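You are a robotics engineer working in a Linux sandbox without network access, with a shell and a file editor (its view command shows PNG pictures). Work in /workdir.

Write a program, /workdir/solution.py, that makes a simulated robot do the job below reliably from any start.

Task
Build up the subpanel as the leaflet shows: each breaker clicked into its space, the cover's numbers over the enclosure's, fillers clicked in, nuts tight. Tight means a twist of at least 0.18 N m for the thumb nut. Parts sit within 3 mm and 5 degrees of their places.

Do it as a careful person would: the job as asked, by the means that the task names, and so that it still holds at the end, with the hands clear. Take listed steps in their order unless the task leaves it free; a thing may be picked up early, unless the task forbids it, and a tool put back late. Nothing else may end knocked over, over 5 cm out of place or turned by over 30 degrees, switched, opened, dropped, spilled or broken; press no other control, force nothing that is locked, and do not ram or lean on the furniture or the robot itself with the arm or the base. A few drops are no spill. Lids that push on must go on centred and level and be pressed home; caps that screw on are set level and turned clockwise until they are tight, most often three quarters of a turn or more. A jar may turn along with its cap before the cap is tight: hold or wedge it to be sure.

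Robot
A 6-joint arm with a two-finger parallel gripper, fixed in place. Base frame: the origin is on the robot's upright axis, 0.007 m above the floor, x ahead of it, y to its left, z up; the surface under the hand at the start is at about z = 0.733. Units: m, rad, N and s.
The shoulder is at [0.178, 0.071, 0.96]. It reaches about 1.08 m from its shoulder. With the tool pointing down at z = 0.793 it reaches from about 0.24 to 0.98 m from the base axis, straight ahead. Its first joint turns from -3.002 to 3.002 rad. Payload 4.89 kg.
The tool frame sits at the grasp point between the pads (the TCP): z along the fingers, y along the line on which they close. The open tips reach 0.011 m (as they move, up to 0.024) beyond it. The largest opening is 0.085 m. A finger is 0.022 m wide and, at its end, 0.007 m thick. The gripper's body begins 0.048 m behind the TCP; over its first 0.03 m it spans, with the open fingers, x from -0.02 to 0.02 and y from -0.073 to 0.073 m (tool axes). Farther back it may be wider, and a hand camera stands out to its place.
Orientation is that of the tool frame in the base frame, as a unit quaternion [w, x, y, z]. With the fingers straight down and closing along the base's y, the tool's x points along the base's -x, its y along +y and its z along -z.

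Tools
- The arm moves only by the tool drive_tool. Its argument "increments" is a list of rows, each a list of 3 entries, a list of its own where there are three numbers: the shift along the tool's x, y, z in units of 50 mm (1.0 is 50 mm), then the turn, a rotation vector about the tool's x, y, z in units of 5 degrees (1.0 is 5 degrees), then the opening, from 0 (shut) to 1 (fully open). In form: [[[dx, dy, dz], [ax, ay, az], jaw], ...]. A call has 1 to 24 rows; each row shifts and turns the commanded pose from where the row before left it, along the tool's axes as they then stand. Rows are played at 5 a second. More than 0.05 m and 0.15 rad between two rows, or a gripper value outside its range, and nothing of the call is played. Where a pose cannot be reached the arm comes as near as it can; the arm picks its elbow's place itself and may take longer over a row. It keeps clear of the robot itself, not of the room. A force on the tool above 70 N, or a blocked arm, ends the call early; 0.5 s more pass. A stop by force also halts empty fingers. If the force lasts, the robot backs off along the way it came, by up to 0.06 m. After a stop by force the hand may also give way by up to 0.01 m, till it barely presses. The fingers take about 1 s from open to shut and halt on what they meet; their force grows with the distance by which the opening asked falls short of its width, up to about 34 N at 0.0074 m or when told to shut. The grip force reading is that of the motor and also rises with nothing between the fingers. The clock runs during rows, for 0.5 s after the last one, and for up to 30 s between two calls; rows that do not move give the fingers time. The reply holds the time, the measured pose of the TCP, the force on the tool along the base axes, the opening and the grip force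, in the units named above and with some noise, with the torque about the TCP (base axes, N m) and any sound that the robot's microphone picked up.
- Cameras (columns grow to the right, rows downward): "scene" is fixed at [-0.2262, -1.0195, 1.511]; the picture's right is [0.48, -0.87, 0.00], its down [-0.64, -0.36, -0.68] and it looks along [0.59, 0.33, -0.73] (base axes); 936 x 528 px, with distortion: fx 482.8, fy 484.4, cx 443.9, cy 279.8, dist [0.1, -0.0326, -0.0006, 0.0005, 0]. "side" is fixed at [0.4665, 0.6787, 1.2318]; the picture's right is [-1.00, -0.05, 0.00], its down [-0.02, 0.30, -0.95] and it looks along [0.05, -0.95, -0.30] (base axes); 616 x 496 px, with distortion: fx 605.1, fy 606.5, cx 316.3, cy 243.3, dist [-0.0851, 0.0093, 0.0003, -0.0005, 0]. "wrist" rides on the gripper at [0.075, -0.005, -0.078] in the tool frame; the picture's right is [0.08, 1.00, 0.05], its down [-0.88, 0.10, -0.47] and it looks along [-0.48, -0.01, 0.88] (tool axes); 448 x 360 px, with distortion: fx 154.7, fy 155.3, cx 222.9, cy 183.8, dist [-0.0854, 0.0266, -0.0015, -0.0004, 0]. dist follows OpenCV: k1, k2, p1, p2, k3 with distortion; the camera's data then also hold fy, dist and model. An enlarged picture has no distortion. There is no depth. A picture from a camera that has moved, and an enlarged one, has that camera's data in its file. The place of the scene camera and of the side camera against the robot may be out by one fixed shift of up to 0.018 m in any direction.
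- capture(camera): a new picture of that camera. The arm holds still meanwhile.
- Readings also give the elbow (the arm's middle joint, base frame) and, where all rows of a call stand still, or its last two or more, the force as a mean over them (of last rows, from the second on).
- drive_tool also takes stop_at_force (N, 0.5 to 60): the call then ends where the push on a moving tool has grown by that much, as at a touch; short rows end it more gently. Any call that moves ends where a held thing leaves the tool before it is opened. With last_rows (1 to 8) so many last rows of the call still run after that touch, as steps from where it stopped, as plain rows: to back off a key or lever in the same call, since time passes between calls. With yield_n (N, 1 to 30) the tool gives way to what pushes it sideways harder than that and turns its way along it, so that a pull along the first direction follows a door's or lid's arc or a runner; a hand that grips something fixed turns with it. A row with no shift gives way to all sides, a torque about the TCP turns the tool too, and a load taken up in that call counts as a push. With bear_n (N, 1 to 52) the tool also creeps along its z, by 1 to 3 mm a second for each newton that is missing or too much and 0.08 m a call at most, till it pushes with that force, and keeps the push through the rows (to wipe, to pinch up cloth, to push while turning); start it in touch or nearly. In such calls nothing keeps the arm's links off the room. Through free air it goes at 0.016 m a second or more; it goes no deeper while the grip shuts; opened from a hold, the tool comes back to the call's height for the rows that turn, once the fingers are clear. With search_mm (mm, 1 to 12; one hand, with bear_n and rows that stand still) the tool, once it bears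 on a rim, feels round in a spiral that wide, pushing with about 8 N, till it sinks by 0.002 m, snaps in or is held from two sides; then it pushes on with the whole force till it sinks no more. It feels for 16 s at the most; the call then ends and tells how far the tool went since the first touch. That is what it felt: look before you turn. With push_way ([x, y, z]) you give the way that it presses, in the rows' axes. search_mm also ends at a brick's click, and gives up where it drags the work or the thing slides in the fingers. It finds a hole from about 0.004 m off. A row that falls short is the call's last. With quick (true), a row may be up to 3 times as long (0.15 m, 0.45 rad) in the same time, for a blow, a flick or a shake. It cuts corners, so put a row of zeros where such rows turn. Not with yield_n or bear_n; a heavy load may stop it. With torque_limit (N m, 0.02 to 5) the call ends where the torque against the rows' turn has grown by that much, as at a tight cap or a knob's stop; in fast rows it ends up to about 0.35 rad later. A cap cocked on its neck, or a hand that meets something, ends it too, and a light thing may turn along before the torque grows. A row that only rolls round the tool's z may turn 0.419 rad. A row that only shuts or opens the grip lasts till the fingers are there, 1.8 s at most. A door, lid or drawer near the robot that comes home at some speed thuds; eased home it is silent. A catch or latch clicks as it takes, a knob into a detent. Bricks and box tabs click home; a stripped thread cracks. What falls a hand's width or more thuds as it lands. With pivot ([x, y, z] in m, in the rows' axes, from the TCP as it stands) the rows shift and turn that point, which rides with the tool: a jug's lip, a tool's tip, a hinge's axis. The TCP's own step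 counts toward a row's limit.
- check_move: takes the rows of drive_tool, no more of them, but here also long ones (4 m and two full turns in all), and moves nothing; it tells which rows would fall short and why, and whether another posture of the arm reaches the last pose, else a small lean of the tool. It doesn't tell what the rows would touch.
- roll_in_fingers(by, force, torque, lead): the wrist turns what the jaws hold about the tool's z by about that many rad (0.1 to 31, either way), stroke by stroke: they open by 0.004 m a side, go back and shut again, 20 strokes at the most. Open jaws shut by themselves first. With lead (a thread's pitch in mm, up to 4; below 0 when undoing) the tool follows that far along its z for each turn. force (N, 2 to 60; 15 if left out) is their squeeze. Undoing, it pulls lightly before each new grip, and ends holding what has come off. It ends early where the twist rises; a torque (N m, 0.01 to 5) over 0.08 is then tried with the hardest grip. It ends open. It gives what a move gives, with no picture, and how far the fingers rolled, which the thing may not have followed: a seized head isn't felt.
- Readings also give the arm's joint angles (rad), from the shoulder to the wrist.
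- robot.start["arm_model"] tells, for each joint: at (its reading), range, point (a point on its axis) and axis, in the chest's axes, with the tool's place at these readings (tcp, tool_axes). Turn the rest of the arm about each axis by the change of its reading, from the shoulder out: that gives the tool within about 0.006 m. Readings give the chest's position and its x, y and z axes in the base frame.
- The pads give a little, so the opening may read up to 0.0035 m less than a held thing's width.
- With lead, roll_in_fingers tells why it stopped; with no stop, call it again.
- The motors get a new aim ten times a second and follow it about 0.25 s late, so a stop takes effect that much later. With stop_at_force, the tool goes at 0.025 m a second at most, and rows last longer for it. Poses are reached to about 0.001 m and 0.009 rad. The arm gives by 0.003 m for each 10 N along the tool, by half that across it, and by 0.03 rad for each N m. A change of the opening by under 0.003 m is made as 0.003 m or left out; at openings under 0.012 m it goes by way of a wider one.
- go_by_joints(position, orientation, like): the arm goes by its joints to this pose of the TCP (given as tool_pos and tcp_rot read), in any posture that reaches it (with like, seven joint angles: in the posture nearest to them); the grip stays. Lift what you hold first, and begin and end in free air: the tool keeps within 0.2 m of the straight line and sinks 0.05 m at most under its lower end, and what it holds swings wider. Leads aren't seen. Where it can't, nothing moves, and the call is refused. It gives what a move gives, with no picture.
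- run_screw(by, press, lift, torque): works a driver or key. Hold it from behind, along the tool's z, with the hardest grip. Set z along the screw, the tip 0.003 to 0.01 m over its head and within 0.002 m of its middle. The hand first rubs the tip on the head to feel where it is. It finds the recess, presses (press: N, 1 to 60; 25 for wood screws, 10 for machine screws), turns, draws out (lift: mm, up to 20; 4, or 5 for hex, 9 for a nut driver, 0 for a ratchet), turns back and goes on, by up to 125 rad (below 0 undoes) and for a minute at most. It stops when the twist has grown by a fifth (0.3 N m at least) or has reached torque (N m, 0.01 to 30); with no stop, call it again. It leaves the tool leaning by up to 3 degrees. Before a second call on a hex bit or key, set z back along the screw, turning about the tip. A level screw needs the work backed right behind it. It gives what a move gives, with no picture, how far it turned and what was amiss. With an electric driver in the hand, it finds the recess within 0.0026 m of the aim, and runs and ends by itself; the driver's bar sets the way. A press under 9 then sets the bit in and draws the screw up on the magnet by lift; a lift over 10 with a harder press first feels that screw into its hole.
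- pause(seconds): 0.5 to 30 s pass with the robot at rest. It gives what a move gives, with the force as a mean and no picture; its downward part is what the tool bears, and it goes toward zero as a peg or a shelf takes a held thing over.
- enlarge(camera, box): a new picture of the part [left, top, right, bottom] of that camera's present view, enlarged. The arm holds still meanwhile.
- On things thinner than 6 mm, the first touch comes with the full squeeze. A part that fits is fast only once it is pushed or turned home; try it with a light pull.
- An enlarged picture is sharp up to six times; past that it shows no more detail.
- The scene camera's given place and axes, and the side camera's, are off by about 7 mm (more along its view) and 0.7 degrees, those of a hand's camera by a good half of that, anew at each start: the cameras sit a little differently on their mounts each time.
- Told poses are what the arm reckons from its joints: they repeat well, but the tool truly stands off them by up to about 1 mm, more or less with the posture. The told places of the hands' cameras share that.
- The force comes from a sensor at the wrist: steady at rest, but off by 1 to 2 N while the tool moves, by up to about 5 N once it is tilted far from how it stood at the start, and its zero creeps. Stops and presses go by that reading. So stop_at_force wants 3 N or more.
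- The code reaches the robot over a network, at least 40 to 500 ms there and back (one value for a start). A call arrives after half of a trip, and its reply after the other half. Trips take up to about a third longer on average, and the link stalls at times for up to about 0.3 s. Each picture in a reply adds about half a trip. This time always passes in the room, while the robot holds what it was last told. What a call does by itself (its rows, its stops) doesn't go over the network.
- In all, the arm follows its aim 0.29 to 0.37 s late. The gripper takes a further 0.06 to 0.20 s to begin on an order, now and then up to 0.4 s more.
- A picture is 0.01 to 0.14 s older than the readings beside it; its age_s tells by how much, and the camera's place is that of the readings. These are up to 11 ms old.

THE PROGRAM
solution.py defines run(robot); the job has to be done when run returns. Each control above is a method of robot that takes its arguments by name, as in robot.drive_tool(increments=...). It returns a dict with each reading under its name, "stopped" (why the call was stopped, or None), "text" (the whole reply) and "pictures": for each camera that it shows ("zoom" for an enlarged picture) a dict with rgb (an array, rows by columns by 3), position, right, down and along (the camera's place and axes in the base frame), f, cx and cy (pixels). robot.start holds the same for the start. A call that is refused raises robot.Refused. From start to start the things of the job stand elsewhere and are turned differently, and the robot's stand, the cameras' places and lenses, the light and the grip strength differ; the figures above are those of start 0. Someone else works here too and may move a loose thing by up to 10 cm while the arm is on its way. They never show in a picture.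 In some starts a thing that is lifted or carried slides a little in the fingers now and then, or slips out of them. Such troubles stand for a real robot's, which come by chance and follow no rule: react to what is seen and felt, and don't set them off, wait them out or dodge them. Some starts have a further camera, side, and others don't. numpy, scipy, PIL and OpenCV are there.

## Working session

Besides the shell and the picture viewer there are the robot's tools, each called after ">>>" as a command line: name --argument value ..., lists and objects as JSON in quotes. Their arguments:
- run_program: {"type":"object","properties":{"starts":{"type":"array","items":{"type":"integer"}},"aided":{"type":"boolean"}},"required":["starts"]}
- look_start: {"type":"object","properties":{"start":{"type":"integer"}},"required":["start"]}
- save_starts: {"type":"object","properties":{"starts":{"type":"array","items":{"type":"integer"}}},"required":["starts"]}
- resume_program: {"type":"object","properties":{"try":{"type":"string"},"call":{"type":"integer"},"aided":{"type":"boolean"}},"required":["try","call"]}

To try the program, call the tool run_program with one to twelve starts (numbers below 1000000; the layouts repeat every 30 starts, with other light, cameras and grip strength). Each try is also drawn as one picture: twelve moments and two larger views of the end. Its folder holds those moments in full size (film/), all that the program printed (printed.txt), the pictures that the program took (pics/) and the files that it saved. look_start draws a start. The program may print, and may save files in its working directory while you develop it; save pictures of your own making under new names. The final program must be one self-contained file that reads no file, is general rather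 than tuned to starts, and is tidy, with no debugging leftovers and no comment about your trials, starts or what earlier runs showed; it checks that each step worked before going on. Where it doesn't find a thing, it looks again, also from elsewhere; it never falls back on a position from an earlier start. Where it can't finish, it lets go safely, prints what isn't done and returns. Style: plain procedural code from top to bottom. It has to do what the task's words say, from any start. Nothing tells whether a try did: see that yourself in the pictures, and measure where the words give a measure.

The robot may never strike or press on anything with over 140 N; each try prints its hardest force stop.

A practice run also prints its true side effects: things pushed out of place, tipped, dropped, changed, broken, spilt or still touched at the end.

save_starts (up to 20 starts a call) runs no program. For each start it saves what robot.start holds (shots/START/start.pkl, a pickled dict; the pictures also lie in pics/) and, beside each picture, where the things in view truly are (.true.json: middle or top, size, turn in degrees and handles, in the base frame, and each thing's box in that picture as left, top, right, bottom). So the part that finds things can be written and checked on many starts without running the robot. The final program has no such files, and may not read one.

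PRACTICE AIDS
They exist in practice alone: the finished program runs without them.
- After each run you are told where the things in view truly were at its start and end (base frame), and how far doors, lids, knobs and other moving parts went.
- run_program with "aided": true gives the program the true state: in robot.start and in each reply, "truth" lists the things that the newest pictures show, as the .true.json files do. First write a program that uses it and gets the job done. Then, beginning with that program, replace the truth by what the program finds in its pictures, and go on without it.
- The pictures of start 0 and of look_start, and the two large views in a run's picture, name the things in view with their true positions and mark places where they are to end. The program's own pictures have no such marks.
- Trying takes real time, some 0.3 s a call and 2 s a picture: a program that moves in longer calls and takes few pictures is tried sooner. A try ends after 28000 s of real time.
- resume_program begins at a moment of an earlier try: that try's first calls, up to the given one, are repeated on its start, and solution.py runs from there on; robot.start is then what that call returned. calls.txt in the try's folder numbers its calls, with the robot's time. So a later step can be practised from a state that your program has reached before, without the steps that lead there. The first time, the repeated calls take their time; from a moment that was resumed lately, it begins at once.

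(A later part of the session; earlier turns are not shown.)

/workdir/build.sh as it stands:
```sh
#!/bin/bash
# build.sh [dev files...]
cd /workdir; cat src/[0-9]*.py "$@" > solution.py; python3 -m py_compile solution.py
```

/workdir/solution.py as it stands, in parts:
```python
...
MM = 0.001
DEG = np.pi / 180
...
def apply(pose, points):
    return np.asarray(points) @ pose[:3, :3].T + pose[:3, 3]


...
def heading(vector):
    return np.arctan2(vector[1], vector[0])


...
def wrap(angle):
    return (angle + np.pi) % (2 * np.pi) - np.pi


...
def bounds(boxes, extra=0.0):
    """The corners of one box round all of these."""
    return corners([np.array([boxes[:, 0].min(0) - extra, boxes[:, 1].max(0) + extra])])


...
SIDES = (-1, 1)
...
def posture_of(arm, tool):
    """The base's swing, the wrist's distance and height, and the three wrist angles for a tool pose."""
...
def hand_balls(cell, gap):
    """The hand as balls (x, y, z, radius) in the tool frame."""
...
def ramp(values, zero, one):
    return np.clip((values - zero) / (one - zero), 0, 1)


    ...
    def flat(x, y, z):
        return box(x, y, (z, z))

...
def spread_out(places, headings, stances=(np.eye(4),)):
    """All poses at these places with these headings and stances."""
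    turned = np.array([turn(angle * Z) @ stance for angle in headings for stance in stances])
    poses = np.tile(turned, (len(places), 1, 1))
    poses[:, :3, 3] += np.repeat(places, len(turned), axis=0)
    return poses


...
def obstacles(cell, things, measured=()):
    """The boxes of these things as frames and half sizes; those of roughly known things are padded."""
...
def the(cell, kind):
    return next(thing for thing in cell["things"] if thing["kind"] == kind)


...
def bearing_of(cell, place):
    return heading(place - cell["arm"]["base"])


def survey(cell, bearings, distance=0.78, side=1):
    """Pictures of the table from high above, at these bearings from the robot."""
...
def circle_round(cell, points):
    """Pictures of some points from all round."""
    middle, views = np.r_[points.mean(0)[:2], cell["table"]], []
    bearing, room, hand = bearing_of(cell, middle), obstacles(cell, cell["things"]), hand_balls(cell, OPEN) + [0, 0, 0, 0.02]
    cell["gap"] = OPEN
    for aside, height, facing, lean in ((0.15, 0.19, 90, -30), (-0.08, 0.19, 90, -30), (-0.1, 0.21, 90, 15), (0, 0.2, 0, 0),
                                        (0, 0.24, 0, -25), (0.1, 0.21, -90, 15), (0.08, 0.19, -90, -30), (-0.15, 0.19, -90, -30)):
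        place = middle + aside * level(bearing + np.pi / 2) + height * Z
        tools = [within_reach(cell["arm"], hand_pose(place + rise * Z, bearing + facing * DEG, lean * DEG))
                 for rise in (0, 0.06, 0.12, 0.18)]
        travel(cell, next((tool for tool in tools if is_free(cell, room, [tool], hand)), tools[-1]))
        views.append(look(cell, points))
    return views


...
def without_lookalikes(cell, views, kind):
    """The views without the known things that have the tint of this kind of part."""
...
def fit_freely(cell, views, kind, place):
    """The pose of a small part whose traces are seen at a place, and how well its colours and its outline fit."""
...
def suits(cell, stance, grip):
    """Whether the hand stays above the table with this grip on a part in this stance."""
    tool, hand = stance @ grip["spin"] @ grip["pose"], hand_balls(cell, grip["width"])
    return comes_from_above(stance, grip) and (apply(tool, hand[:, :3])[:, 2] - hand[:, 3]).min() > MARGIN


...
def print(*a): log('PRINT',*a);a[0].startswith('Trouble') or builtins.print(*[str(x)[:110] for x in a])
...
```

```bash
cd /workdir; sed -n 40,80p src/15_shapes.py; cat src/25_colour.py src/35_search.py src/55_fallen.py; grep -n '"""\|#' src/30_edges.py; python3 v/names.py; cat src/*.py | awk 'length>130' | wc -l;  cat src/*.py | awk '{print length}' | sort -n | tail -3
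```

```text
    shapes["enclosure"] = dict(boxes=walls + studs + [box(156, 40, (0, PAN))],
                               drums=[(x, y, STUD_TOP, STUD_TOP, 2.1) for x, y in STUDS],
                               drawn=len(walls), seamless=True, folds=True)
    shapes["cover"] = dict(boxes=[box(180, (21.1 * s, 80 * s), (0, SHEET)) for s in SIDES]
                           + [box((153.6 * s, 180 * s), 80, (0, SHEET)) for s in SIDES]
                           + [box(29.7, (53.1 * s, 58.9 * s), (SHEET, 23.7)) for s in SIDES],
                           drums=[(x, y, SHEET, SHEET, -4.3) for x, y in STUDS], seamless=True)
    shapes["leaflet"] = dict(boxes=[box(208.5, (0, 294), (-1, 0)), box(218, (-5, 305), (-45, 3))], drawn=1)
    shapes["label"] = dict(boxes=[box((-134, -56), (34, 70), (0, SHEET))])
    shapes["camera"] = dict(boxes=[box(60, 60, (-100, 20))])
    shapes["filler"] = dict(boxes=[box(12.2, 24, (PLUG, 7)), box(7.3, 3.7, (7, 19.9)), box(10.7, 20.7, (0, PLUG))],
                            seamless=True, white=True, self_righting=(-60, 60))
    shapes["nut"] = dict(boxes=[box(3, 3, (0, 14.3)), box(6.3, 3, (0, 4.4)), box(3, 6.3, (0, 4.4))]
                         + [box(x, y, (4.4, 14.3)) for x, y in ((11.8, 3), (10.3, 7), (7, 10.3), (3, 11.8))],
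                         drawn=0, dark=(0,), round=True,
                         drums=[(0, 0, 4.4, 14.3, 11.9), (0, 0, 0, 4.4, 6.8), (0, 0, 14.3, 14.3, -3.3), (0, 0, 0, 0, -3.3)])
    shapes["stud"] = dict(boxes=[box(3, 3, (0, 14))], drawn=0, drums=[(0, 0, -0.4, 13.1, 3)])
    for kind, shape in shapes.items():
        for key in ("boxes", "drums"):
            shape[key] = np.array(shape.get(key, [])) * (MM if kind == "leaflet" else unit)
    return shapes


def stances(shape):
    """The poses in which a part can be let go on a level top, with its middle over the origin; upright comes first."""
    boxes, found = shape["boxes"], [turn(angle * DEG * X) for angle in shape.get("self_righting", ())]
    points, volumes = corners(boxes), (boxes[:, 1] - boxes[:, 0]).prod(1)
    middle = volumes @ boxes.mean(1) / volumes.sum()
    for normal in np.unique(ConvexHull(points).equations[:, :3].round(6), axis=0):
        pose = make_pose(Rotation.align_vectors([-Z], [normal])[0].as_matrix(), 0) @ shift(-middle)
        lying = apply(pose, points) / MM
        foot = cv2.convexHull(lying[lying[:, 2] < lying[:, 2].min() + 0.1, :2].astype(np.float32))
        repeated = shape.get("round") and (normal[0] < 0 or normal[1] != 0)
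        if cv2.pointPolygonTest(foot, (0, 0), True) > -0.1 * lying[:, 2].min() and not repeated:
            found.append(pose)
    return sorted((shift(-apply(pose, points)[:, 2].min() * Z) @ pose for pose in found), key=lambda pose: -pose[2, 2])


# ---------------------------------------------------------------- telling colours apart

TINTS = ["wood", "grey", "pale", "white", "dark", "print", "red", "blue", "yellow", "green"]
HUES = {"red": 39, "yellow": 89, "green": 168, "blue": -112}


def tint_of(colours):
    """Brightness and two colour differences, all as logarithms, so that shade hardly changes the last two."""
    red, green, blue = np.moveaxis(np.log(colours + 0.03), -1, 0)
    return np.stack([np.maximum(red, np.maximum(green, blue)), red - green, (red + green - 2 * blue) / 3 ** 0.5], -1)


def ramp(values, zero, one):
    return np.clip((values - zero) / (one - zero), 0, 1)


def sort_tints(view, wood, grey):
    """Give a view maps, from 0 to 1, of how much each pixel looks like each of the tints."""
    light, first, second = np.moveaxis(tint_of(view["colours"]) - [wood[0], *grey[1:]], -1, 0)
    warm = wood[1:] - grey[1:]
    strength, hue = np.hypot(first, second), np.arctan2(second, first)
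    vivid = ramp(strength - norm(warm) * np.interp(light, (-1.2, -0.3, 0.1, 0.45, 0.6), (2.2, 1.75, 1.45, 0.9, 0.4)), 0, 0.15)
    plain = ramp(np.hypot(first - 0.1 * warm[0], second - 0.1 * warm[1]) / norm(warm)
                 / np.interp(light, (-1.3, -0.9, -0.6, 0, 0.4), (3.2, 2, 1.4, 1, 0.75)), 0.65, 0.35)
    maps = {name: ramp(abs(wrap(hue - HUES[name] * DEG)), wide * DEG, 0.6 * wide * DEG) * strong * ramp(light, -1.9, -1.4)
            for name, wide, strong in (("red", 38, vivid * ramp(first, 0.3, 0.5)), ("yellow", 28, vivid),
                                       ("green", 50, ramp(strength, 0.18, 0.28)), ("blue", 45, ramp(strength, 0.2, 0.32)))}
    maps["wood"] = ramp(abs(wrap(hue - heading(warm))), 45 * DEG, 25 * DEG) * (1 - plain) * (1 - vivid) * ramp(light, -1.9, -1.4)
    maps["dark"] = np.maximum(plain * ramp(light, 0.3, -0.3), ramp(light, -1.4, -1.9)) * (1 - maps["green"]) * (1 - maps["blue"])
    maps["grey"] = np.maximum(plain, maps["dark"])
    maps["pale"] = plain * ramp(light, -0.5, 0)
    around = cv2.medianBlur(np.clip(50 * light + 128, 0, 255).astype(np.uint8), 151)
    maps["white"] = maps["pale"] * ramp(light - (around - 128.0) / 50, 0.1, 0.3)
    maps["print"] = (ramp(cv2.blur(abs(light - cv2.blur(light, (7, 7))), (7, 7)), 0.02, 0.06)
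                     * ramp(cv2.blur(maps["pale"], (15, 15)), 0.1, 0.4))
    view["tints"] = np.stack([maps[name] for name in TINTS]).astype(np.float16)


# ---------------------------------------------------------------- searching for a pose by colours

def make_marks(unit):
    """For each kind of thing, groups of points on and around it, each with the tint that it has or lacks."""
    def flat(x, y, z):
        return box(x, y, (z, z))

    def ring(x, y, z, width):
        return ([flat((s * x, s * (x + width)), y, z) for s in SIDES] + [flat(x, (s * y, s * (y + width)), z) for s in SIDES])

    groups = {colour: [(colour, [box(half_width(colour), 20, (SHOULDER, HEAD))]),
                       *[("dark", [box(half_width(colour), (0, 36 * s), (0, SHOULDER))]) for s in SIDES]] for colour in POLES}
    groups["enclosure"] = [("grey", [flat(178, 78, RIM)]), ("not pale", [flat(145, 70, RIM)]),
                           ("dark", [flat(145, (25 * s, 70 * s), RIM) for s in SIDES]),
                           *[("pale", [flat((158 * s, 178 * s), 76, RIM)]) for s in SIDES],
                           ("not grey", ring(184, 84, RIM, 25))]
    groups["cover"] = [("pale", ring(156, 24, SHEET, 22) + [flat((34 * s, 178 * s), (46 * t, 78 * t), SHEET)
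                                                             for s in SIDES for t in SIDES]),
                       ("not pale", [flat(150, 19, SHEET)]), ("not pale", ring(183, 83, SHEET, 20)),
                       ("dark", [box(28, (54 * s, 58 * s), (SHEET, 23)) for s in SIDES]),
                       ("print", [flat((-128, -62), (42, 62), SHEET)])]
    groups["leaflet"] = [*[("pale", [flat((100 * s, 208 * s), (2, 130), 0)]) for s in SIDES], ("grey", [flat(208, (2, 295), 0)]),
                         *[("not pale", [flat((214 * s, 240 * s), (-20, 90), 0)]) for s in SIDES],
                         ("wood", [flat(205, (-30, -4), 0)]),
                         ("print", [flat((x - 45, x + 45), (34, 54), 0) for x in (-134, 0, PLAN[0])])]
    groups["filler"] = [("pale", [box(11.5, 23, (4, 7)), box(7, 3, (7, 19))]), ("wood", ring(16, 27, 5, 10))]
    groups["nut"] = [("yellow", [box(8.3, 8.3, (5, 14))] + ring(7, 7, 14, 3)), ("wood", ring(15, 15, 10, 7))]
    groups["toggle"] = [("dark", [box(3, (-12, -5), (HEAD + 2, 72.5))]), ("not dark", [box(3, (5, 12), (HEAD + 2, 72.5))])]
    stabs = [[box((space_x(k) - 0.3, space_x(k) + 0.3), (18 * s, 28 * s), (11, 18)) for k in range(SPACES)] for s in SIDES]
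    groups["stabs"] = [("grey", stabs[0]), ("not grey", stabs[1])]
    dice, marks, shapes = np.random.default_rng(0), {}, make_shapes(1)
    for kind, listed in groups.items():
        rows, size = [], MM if kind == "leaflet" else unit
        for index, (tint, boxes) in enumerate(listed):
            faces = [(b, axis, side) for b in boxes for axis in range(3) for side in (0, 1)
                     if side or b[0, 2] < b[1, 2] or kind in SMALL]
            areas = np.array([np.delete(b[1] - b[0], axis).prod() for b, axis, _ in faces])
            for k in np.searchsorted(areas.cumsum() / areas.sum(), (np.arange(64) + 0.5) / 64):
                b, axis, side = faces[k]
                point, normal = dice.uniform(*b), np.eye(3)[axis] * SIDES[side]
                point[axis] = b[side, axis]
                if kind not in POLES or not within([point + normal], shapes[kind]["boxes"])[0]:
                    rows.append([*point * size, *normal, TINTS.index(tint.split()[-1]), "not" in tint, index])
        marks[kind] = np.array(rows, np.float32)
    return marks


def likeness(views, marks, poses):
    """For each pose, how well all groups of marks match the pictures, from 0 to 1."""
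    tints, lacking, member = marks[:, 6].astype(int), marks[:, 7], np.eye(int(marks[-1, 8]) + 1)[marks[:, 8].astype(int)]
    hits, seen = 0.0, 0.0
    for view in views:
        relative = (inv(view["pose"]) @ poses).astype(np.float32)
        x, y, z = (relative[:, k, :3] @ marks[:, :3].T + relative[:, k, 3:] for k in range(3))
        nx, ny, nz = (relative[:, k, :3] @ marks[:, 3:6].T for k in range(3))
        height, width = view["depth"].shape
        columns, rows = (np.clip(view["f"] * value / np.maximum(z, 1e-3) + (middle + 0.5), 0, size - 1).astype(np.int32)
                         for value, middle, size in zip((x, y), view["centre"].tolist(), (width, height)))
        weights = np.maximum(-(x * nx + y * ny + z * nz), 0) / np.sqrt(x * x + y * y + z * z) * (z < view["depth"][rows, columns])
        hits = hits + (abs(view["tints"][tints, rows, columns] - lacking) * weights) @ member
        seen = seen + weights @ member
    doubt = 0.04 * min(len(views), 6) * member.sum(0)
    return np.exp(np.log((hits + 0.2 * doubt) / (seen + doubt)).mean(1))


def jolted(poses, steps, pivot):
    """The poses, each shifted (three numbers), turned (three more) and scaled (a seventh) about a point of its own."""
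    poses = poses + np.zeros((len(steps), 1, 1))
    middles = poses[:, :3, :3] @ pivot + poses[:, :3, 3] + steps[:, :3]
    poses[:, :3, :3] = Rotation.from_rotvec(steps[:, 3:6]).as_matrix() @ poses[:, :3, :3] * (1 + steps[:, 6:, None])
    poses[:, :3, 3] = middles - poses[:, :3, :3] @ pivot
    return poses


def search(rate, probes, poses, spreads, pivot=0 * Z):
    """The best pose near the best of these, and its rating; spreads are of the place, the turn and the size."""
    def ratings(probes, poses):
        return np.concatenate([rate(probes, chunk) for chunk in np.array_split(poses, len(poses) * len(probes) // 150000 + 1)])

    dice, count = np.random.default_rng(0), 768
    if len(poses) > count:
        poses = poses[np.argsort(-ratings(probes[::4], poses))[:count]]
    scores = ratings(probes, poses)
    for k, kept in enumerate((96, 48, 24, 12, 6, 3, 2, 1)):
        best = np.argsort(-scores)[:kept]
        children = min(count // len(best), 100)
        steps = dice.normal(size=(len(best) * children, 7)) * spreads * 0.75 ** k
        steps[::children] = 0
        poses = jolted(np.repeat(poses[best], children, axis=0), steps, pivot)
        scores = ratings(probes, poses).reshape(len(best), children)
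        poses, scores = poses[np.arange(len(best)) * children + scores.argmax(1)], scores.max(1)
    return poses[0], scores[0]


def tinted_middle(marks):
    """The middle of the first group of marks, by whose tint a part is recognised."""
    own = marks[marks[:, 8] == 0, :3]
    return (own.min(0) + own.max(0)) / 2


def spread_out(places, headings, stances=(np.eye(4),)):
    """All poses at these places with these headings and stances."""
    turned = np.array([turn(angle * Z) @ stance for angle in headings for stance in stances])
    poses = np.tile(turned, (len(places), 1, 1))
    poses[:, :3, 3] += np.repeat(places, len(turned), axis=0)
    return poses


def grid(middle, radius, step):
    """Level places round a middle, the nearest first."""
    line = np.arange(-(radius // step), radius // step + 1) * step
    offsets = np.array(sorted(itertools.product(line, line, [0]), key=norm))
    return middle + offsets[norm(offsets, axis=1) <= radius]


# ---------------------------------------------------------------- finding parts that lie any way up, on anything

def traces(cell, view, kind):
    """Two maps of a view: of this kind of part's own tint, and of a breaker's dark body against the bare table."""
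    bare = (view["depth"] > 1) & on_ground(cell, on_level(view, pixels_of(view), cell["table"]), 0) & (kind in POLES)
    tinted, dark = (view["tints"][TINTS.index(name)] for name in ({"nut": "yellow", "filler": "white"}.get(kind, kind), "dark"))
    return np.float32([tinted, dark * bare])


def without_lookalikes(cell, views, kind):
    """The views without the known things that have the tint of this kind of part."""
    alike = [other for other in cell["things"] if other["kind"] == kind or {kind, other["kind"]} == {"yellow", "nut"}]
    alike += [{**the(cell, "cover"), "kind": "label"}] * (kind == "filler")
    for things, allowance in ((cell["things"], 0), (alike, 0.03), ([the(cell, "leaflet")], 1)):
        views = [screened(view, solids_of(cell, things), allowance) for view in views]
    return views


def traced_places(cell, views, kind):
    """Places over the table at which many views agree on traces of this kind of part; the best come first."""
    places = grid(the(cell, "enclosure")["pose"][:3, 3], 0.8, 0.008)
    places = places[on_ground(cell, places, -0.12), None] + np.outer(np.arange(0.006, 0.13, 0.008), Z)
    hits, seen = 0.0, 1.5
    for view in views:
        pixels = project(view, places)
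        visible = (places - view["pose"][:3, 3]) @ view["pose"][:3, 2] < sample(view["depth"], pixels)
        hits, seen = hits + visible * sample(cv2.blur(traces(cell, view, kind).max(0), (5, 5)), pixels), seen + visible
    places, votes = places.reshape(-1, 3), (hits / seen).ravel()
    while votes.max() > 0.25:
        near = norm(places - places[votes.argmax()], axis=1) < 0.06
        yield places[near & (votes > 0.8 * votes.max())].mean(0)
        votes[near] = 0


def rays_near(cell, views, kind, place, radius):
    """Lines of sight near a place, most of them by a part's traces: start, way, reach, worth if tinted and if dark."""
    rows, chances = [np.zeros(9)], [[1e-9]]
    for view in views:
        distance = max(apply(inv(view["pose"]), place)[2], 0.01)
        pixel, (tinted, body), dark = distance / view["f"], traces(cell, view, kind), view["tints"][TINTS.index("dark")]
        near = (norm(pixels_of(view) - project(view, place), axis=2) * pixel < radius) & (view["depth"] > distance - 0.02)
        apart = cv2.distanceTransform((tinted + body < 0.5).astype(np.uint8), cv2.DIST_L2, 3)[near] * pixel
        rows.append(np.c_[np.tile(view["pose"][:3, 3], (len(apart), 1)), ways_through(view, pixels_of(view)[near]),
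                          view["depth"][near], 2 * tinted[near] - 1, (0.6 * dark + 0.4 * body - 0.5 - 0.5 * tinted)[near]])
        chances.append(np.where(apart < 5 * MM, 1, 0.08) * pixel)
    chances = np.concatenate(chances)
    return np.random.default_rng(0).choice(np.vstack(rows), 2400, p=chances / chances.sum()).astype(np.float32)


def coverage(shape, rays, poses):
    """For each pose, how well the shape accounts for what is seen along these lines of sight, up to about 1."""
    poses = poses.astype(np.float32)
    starts, ways = (rays[:, :3] - poses[:, None, :3, 3]) @ poses[:, :3, :3], rays[:, 3:6] @ poses[:, :3, :3]
    reach, worth = rays[:, 6], 0
    for index, solid in enumerate(shape["boxes"]):
        enter, leave = crossing(starts, ways, solid)
        hit = (enter < leave) & (enter < reach)
        reach, worth = np.where(hit, enter, reach), np.where(hit, rays[:, 7 + (index in shape.get("dark", ()))], worth)
    return worth.sum(1) / (rays[:, 7:].max(1, initial=0).sum() + 0.02 * len(rays))


def fit_in_space(views, shape, pose, reach):
    """A pose after fitting the outline by any moves within reach (mm), and the share of the outline that was seen."""
    spreads = np.repeat([1, 2 / abs(shape["boxes"]).max()], 3) * reach * MM
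    numbers, share = fit_edges(lambda step: [(view, shape, pose @ nudge(step)) for view in views], spreads,
                               np.geomspace(reach, 1, 4 + int(reach / 2)))
    return pose @ nudge(numbers), share


def fit_freely(cell, views, kind, place):
    """The pose of a small part whose traces are seen at a place, and how well its colours and its outline fit."""
    shape, found = cell["shapes"][kind], []
    pivots = tinted_middle(cell["marks"][kind]), shape["boxes"][:2].mean((0, 1))
    rays = rays_near(cell, views, kind, place, norm(corners(shape["boxes"]) - pivots[0], axis=1).max() + 0.012)
    steps = np.random.default_rng(0).normal(size=(6000, 7)) * [0.006, 0.006, 0.006, 3, 3, 3, 0]
    for pivot in pivots[:1 + (kind in POLES)]:
        rate, starts = partial(coverage, shape), jolted(shift(place - pivot), steps, pivot)
        rough, _ = search(rate, rays, starts, [0.003] * 3 + [0.2] * 3 + [0], pivot)
        for axis in (0 * Z, X, Y, Z):
            twin = rough @ shift(pivot) @ turn(np.pi * axis) @ shift(-pivot)
            pose, score = search(rate, rays, twin[None], [0.001] * 3 + [0.08] * 3 + [0], pivot)
            pose, share = fit_in_space(views, shape, pose, 3)
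            found.append((pose, score * share))
    return max(found, key=lambda entry: entry[1])


def as_it_lies(cell, kind, pose):
    """A thing that rests on the table if its pose is nearly one of its stances; others, and breakers on their heads, lie askew."""
    shape = cell["shapes"][kind]
    if shape.get("round"):
        pose = pose @ turn(heading(-pose[2]) * Z)
    stance, points = max(cell["stances"][kind], key=lambda stance: stance[2, :3] @ pose[2, :3]), corners(shape["boxes"])
    way = pose @ inv(stance)
    resting = shift([*way[:2, 3], cell["table"]]) @ turn(heading(way[:3, 0]) * Z) @ stance
    askew = norm(apply(pose, points) - apply(resting, points), axis=1).max() > 5 * MM
    return dict(kind=kind, pose=pose if askew else resting, askew=askew or (kind in POLES and pose[2, 2] < -0.5))


def find_fallen(cell, views, kind):
    """Add to the known things one more small part of this kind, after a close look from all round."""
    views = without_lookalikes(cell, views, kind)
    for place in itertools.islice(traced_places(cell, views, kind), 4):
        pose, score = fit_freely(cell, views, kind, place)
        if score > 0.25 and is_new(cell, kind, pose):
            close = without_lookalikes(cell, circle_round(cell, apply(pose, bounds(cell["shapes"][kind]["boxes"], 0.025))), kind)
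            pose, score = fit_freely(cell, close, kind, place)
            if score > 0.3 and is_new(cell, kind, pose):
                return cell["things"].append(as_it_lies(cell, kind, pose))


def find_loose_cover(cell, views):
    """Measure the cover anew; it may lie on the table or have fallen onto something."""
    cover = the(cell, "cover")
    views = views + circle_round(cell, apply(cover["pose"], bounds(cell["shapes"]["cover"]["boxes"], 0.07)))
    views = [screened(view, solids_of(cell, [the(cell, "leaflet")])) for view in views]
    steps = np.random.default_rng(0).normal(size=(40000, 7)) * [0.05, 0.05, 0.025, 0.2, 0.2, 0.4, 0] + [0, 0, 0.04, 0, 0, 0, 0]
    starts = [best_match(cell, views, "cover", jolted(cover["pose"], steps * free, 0 * Z), np.repeat([0.008, 0.06], (3, 4)) * free)[0]
              for free in ([1, 1, 0, 0, 0, 1, 0], [1, 1, 1, 1, 1, 1, 0])]
    pose, share = max((fit_in_space(views, cell["shapes"]["cover"], start, 10) for start in starts), key=lambda fit: fit[1])
    if share < 0.45:
        raise RuntimeError("the cover was not found")
    cover.update(as_it_lies(cell, "cover", pose))
3:# ---------------------------------------------------------------- fitting outlines to pictures
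20:    """Where the rays through these pixels meet a level plane."""
26:    """Image values at a two-dimensional array of pixel places."""
32:    """After how much of their ways lines enter a box, and after how much they leave it."""
38:    """Which points have one of the boxes between themselves and the eye."""
47:    """Which points have one of the drums between themselves and the eye."""
57:    """Which points are in the picture and not behind the hand or another known thing."""
67:    """The rims and sides that bound a drum for an eye: rows of a point and its ways along, out and up."""
81:    """Points on a shape's edges as an eye sees them, with the ways along and out, and whether each is a fold."""
107:    """For points along the expected outline, the likeliest edge within reach (m) across it."""
139:    """Adjust some numbers until outlines lie on the pictures' edges.
143:    """
unused ['layout', 'FRAMES', '_t']
_tracer {'arg', 'event'}
11
137
138
139
```

```bash
cd /workdir; awk 'length>126 {print FILENAME":"FNR": "length}' src/*.py | wc -l; awk 'length>128 {print FILENAME":"FNR":"$0}' src/*.py
```

```text
27
src/25_colour.py:30:    maps["wood"] = ramp(abs(wrap(hue - heading(warm))), 45 * DEG, 25 * DEG) * (1 - plain) * (1 - vivid) * ramp(light, -1.9, -1.4)
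src/25_colour.py:31:    maps["dark"] = np.maximum(plain * ramp(light, 0.3, -0.3), ramp(light, -1.4, -1.9)) * (1 - maps["green"]) * (1 - maps["blue"])
src/30_edges.py:52:            found |= ((norm(steps[..., :2] - [x, y], axis=2) < radius) & (abs(2 * steps[..., 2] - low - high) < high - low - MM)).any(0)
src/35_search.py:24:    groups["leaflet"] = [*[("pale", [flat((100 * s, 208 * s), (2, 130), 0)]) for s in SIDES], ("grey", [flat(208, (2, 295), 0)]),
src/35_search.py:61:        weights = np.maximum(-(x * nx + y * ny + z * nz), 0) / np.sqrt(x * x + y * y + z * z) * (z < view["depth"][rows, columns])
src/42_room.py:75:        up, across, down = (swing_path(arm, first, last) * int(abs(last - first).max() > 1e-4) for first, last in zip(stops, stops[1:]))
src/50_find.py:74:    """Learn the tints of the table and of grey things, and find the enclosure, round the place at which the scene camera is aimed."""
src/50_find.py:77:    views = survey(cell, bearing_of(cell, middle) + np.array([-1, 0, 1]) * (14 + 7 * variant) * DEG, 0.74, SIDES[1 - variant % 2])
src/50_find.py:94:                                        (0, 0.24, 0, -25), (0.1, 0.21, -90, 15), (0.08, 0.19, -90, -30), (-0.15, 0.19, -90, -30)):
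src/50_find.py:114:        moved = [{**view, "pose": shift(error) @ view["told"] @ correction} for view, error in zip(views, numbers[14:].reshape(-1, 3))]
src/55_fallen.py:90:    """A thing that rests on the table if its pose is nearly one of its stances; others, and breakers on their heads, lie askew."""
src/55_fallen.py:107:            close = without_lookalikes(cell, circle_round(cell, apply(pose, bounds(cell["shapes"][kind]["boxes"], 0.025))), kind)
src/55_fallen.py:119:    starts = [best_match(cell, views, "cover", jolted(cover["pose"], steps * free, 0 * Z), np.repeat([0.008, 0.06], (3, 4)) * free)[0]
src/60_plan.py:78:        onward = [grip for grip in cell["grips"][kind] if suits(cell, stance, grip) and (stance @ grip["spin"] @ grip["pose"])[2, 2] < -0.6
src/60_plan.py:83:            for target in sorted(spread_out([spot], np.arange(0, 360, 30) * DEG, [stance]), key=lambda p: norm(turn_between(pose, p))):
src/60_plan.py:114:    narrow, tight = [{**grip, "opening": grip["width"] + 7 * MM} for grip in grips], obstacles(cell, cell["things"], cell["things"])
src/65_handle.py:94:    seats = [(seat_of(cell, job) @ cell["grips"][job["kind"]][0]["pose"])[:3, 3] for job in cell["jobs"] if job["onto"] == panel["kind"]]
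src/70_fit.py:62:    room, hand, now = obstacles(cell, [the(cell, "leaflet")]), hand_balls(cell, 0.04) + [0, 0, 0, 0.002], posture_of(cell["arm"], home)[5]
src/70_fit.py:63:    runs = itertools.groupby(np.linspace(-2.8, 2.8, 29), lambda roll: is_free(cell, room, [home @ turn((roll - now) * Z)], hand))
```

```bash
cd /workdir; cat src/*.py > /tmp/before.py; python3 - <<'E'
import glob
def sub(a,b):
    n=0
    for f in glob.glob('src/*.py'):
        s=open(f).read()
        if a in s: n+=s.count(a); open(f,'w').write(s.replace(a,b))
    assert n==1,(n,a)
sub('''maps["wood"] = ramp(abs(wrap(hue - heading(warm))), 45 * DEG, 25 * DEG) * (1 - plain) * (1 - vivid) * ramp(light, -1.9, -1.4)''',
'''maps["wood"] = (ramp(abs(wrap(hue - heading(warm))), 45 * DEG, 25 * DEG)
                    * (1 - plain) * (1 - vivid) * ramp(light, -1.9, -1.4))''')
sub('''maps["dark"] = np.maximum(plain * ramp(light, 0.3, -0.3), ramp(light, -1.4, -1.9)) * (1 - maps["green"]) * (1 - maps["blue"])''',
'''maps["dark"] = (np.maximum(plain * ramp(light, 0.3, -0.3), ramp(light, -1.4, -1.9))
                    * (1 - maps["green"]) * (1 - maps["blue"]))''')
sub('''< radius) & (abs(2 * steps''','''< radius)
                      & (abs(2 * steps''')
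sub('''for s in SIDES], ("grey", [flat(208''','''for s in SIDES],
                         ("grey", [flat(208''')
sub('''weights = np.maximum(-(x * nx + y * ny + z * nz), 0) / np.sqrt(x * x + y * y + z * z) * (z < view["depth"][rows, columns])''',
'''weights = (np.maximum(-(x * nx + y * ny + z * nz), 0) / np.sqrt(x * x + y * y + z * z)
                   * (z < view["depth"][rows, columns]))''')
sub('''> 1e-4) for first, last in zip''','''> 1e-4)
                            for first, last in zip''')
sub('''"""Learn the tints of the table and of grey things, and find the enclosure, round the place at which the scene camera is aimed."""''',
'''"""Look where the scene camera is aimed, learn the tints of the table and of grey things, and find the enclosure."""''')
sub('''    views = survey(cell, bearing_of(cell, middle) + np.array([-1, 0, 1]) * (14 + 7 * variant) * DEG, 0.74, SIDES[1 - variant % 2])''',
'''    bearings = bearing_of(cell, middle) + np.array([-1, 0, 1]) * (14 + 7 * variant) * DEG
    views = survey(cell, bearings, 0.74, SIDES[1 - variant % 2])''')
sub('''(-0.1, 0.21, 90, 15), (0, 0.2, 0, 0),
                                        (0, 0.24, 0, -25), (0.1, 0.21, -90, 15), (0.08,''','''(-0.1, 0.21, 90, 15),
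                                        (0, 0.2, 0, 0), (0, 0.24, 0, -25), (0.1, 0.21, -90, 15),
                                        (0.08,''')
sub('''@ correction} for view, error''','''@ correction}
                 for view, error''')
sub('''"""A thing that rests on the table if its pose is nearly one of its stances; others, and breakers on their heads, lie askew."""''',
'''"""A thing in the stance that is nearly this pose; with no such stance, or as a breaker on its head, it lies askew."""''')
sub('''            close = without_lookalikes(cell, circle_round(cell, apply(pose, bounds(cell["shapes"][kind]["boxes"], 0.025))), kind)
            pose, score = fit_freely(cell, close, kind, place)''',
'''            close = circle_round(cell, apply(pose, bounds(cell["shapes"][kind]["boxes"], 0.025)))
            pose, score = fit_freely(cell, without_lookalikes(cell, close, kind), kind, place)''')
sub('''steps * free, 0 * Z), np.repeat(''','''steps * free, 0 * Z),
                         np.repeat(''')
sub('''cell["grips"][kind] if suits(cell, stance, grip) and (stance''','''cell["grips"][kind]
                  if suits(cell, stance, grip) and (stance''')
sub('''            for target in sorted(spread_out([spot], np.arange(0, 360, 30) * DEG, [stance]), key=''','''            targets = spread_out([spot], np.arange(0, 360, 30) * DEG, [stance])
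            for target in sorted(targets, key=''')
sub('''    narrow, tight = [{**grip, "opening": grip["width"] + 7 * MM} for grip in grips], obstacles(cell, cell["things"], cell["things"])''',
'''    narrow = [{**grip, "opening": grip["width"] + 7 * MM} for grip in grips]
    tight = obstacles(cell, cell["things"], cell["things"])''')
sub('''["pose"])[:3, 3] for job in cell["jobs"]''','''["pose"])[:3, 3]
             for job in cell["jobs"]''')
sub('''    room, hand, now = obstacles(cell, [the(cell, "leaflet")]), hand_balls(cell, 0.04) + [0, 0, 0, 0.002], posture_of(cell["arm"], home)[5]
    runs = itertools.groupby(np.linspace(-2.8, 2.8, 29), lambda''','''    room, hand = obstacles(cell, [the(cell, "leaflet")]), hand_balls(cell, 0.04) + [0, 0, 0, 0.002]
    rolls, now = np.linspace(-2.8, 2.8, 29), posture_of(cell["arm"], home)[5]
    runs = itertools.groupby(rolls, lambda''')
E
./build.sh; diff <(cat src/*.py) solution.py && echo same; diff /tmp/before.py solution.py | grep -c '^>' ; python3 -m pyflakes solution.py 2>&1 | head; grep -n "open(\|pickle\|truth\|print(" solution.py; cp -r src src_025; df -h /workdir | tail -1
```

```text
same
36
python3.13: No module named pyflakes
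1761:            print(f"Trouble putting the {held['kind']} back: {trouble}")
1850:            print(f"Trouble with the {cell['jobs'][0]['kind'] if cell['jobs'] else 'survey'}: {trouble}")
1853:        print("The subpanel is built.")
1855:        print("Not done:", ", ".join(job["kind"] for job in cell["jobs"] or []) or "the whole job")
/dev/vda        252G  5.0G   77G   7% /
```

>>> run_program --starts '[74,76,77,79,84,86,88,91,93,94,100,110]'

```text
start 74: the simulator could not run this start; take another

start 76: the simulator could not run this start; take another

start 77: the simulator could not run this start; take another

start 79: the simulator could not run this start; take another

start 84: the simulator could not run this start; take another

start 86: the simulator could not run this start; take another

start 88: the simulator could not run this start; take another

start 91: the simulator could not run this start; take another

start 93: the simulator could not run this start; take another

start 94: the simulator could not run this start; take another

start 100: the simulator could not run this start; take another

start 110: the simulator could not run this start; take another
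```

```bash
cd /workdir; ls runs | tail -5; free -m; ps aux --sort=-%mem | head -5 | cut -c1-160; python3 -c "import solution; print(solution.run)"; ls -la solution.py
```

```text
025_start86
025_start88
025_start91
025_start93
025_start94
               total        used        free      shared  buff/cache   available
Mem:            3983         365        3459          13         396        3618
Swap:              0           0           0
USER       PID %CPU %MEM    VSZ   RSS TTY      STAT START   TIME COMMAND
root         1  0.4  0.3  67140 14620 ?        S<Ll 09:44   2:47 /process_api --firecracker-init --addr 0.0.0.0:2024 --max-ws-buffer-size 32768 --block-local-co
agent     9875  0.0  0.1   7112  4236 ?        R    20:52   0:00 ps aux --sort=-%mem
agent      448  0.0  0.0   6216  3708 ?        Ss   09:44   0:00 bash /dev/fd/3
<function run at 0x7ffa22ecd620>
-rw-r--r-- 1 agent agent 96851 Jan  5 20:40 solution.py
```

```bash
cd /workdir; for r in runs/025_*; do echo $r $(ls $r) $(ls $r/pics 2>/dev/null| wc -l) "$(tail -1 $r/calls.txt 2>/dev/null | cut -c1-80)"; cat $r/printed.txt 2>/dev/null | tail -3; done
```

```text
runs/025_start100 pics printed.txt solution.py 118 
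runs/025_start110 pics printed.txt solution.py 124 
runs/025_start74 pics printed.txt solution.py 116 
runs/025_start76 pics printed.txt solution.py 140 
Trouble with the blue: the fingers met something on their way to it
runs/025_start77 pics printed.txt solution.py 120 
runs/025_start79 pics printed.txt solution.py 126 
runs/025_start84 pics printed.txt solution.py 132 
Trouble with the red: the hand did not arrive (stopped in row 20: the held thing left the tool; the commanded pose is now the measured one)
runs/025_start86 pics printed.txt solution.py 112 
runs/025_start88 pics printed.txt solution.py 106 
runs/025_start91 pics printed.txt solution.py 124 
runs/025_start93 pics printed.txt solution.py 120 
runs/025_start94 pics printed.txt solution.py 142 
```

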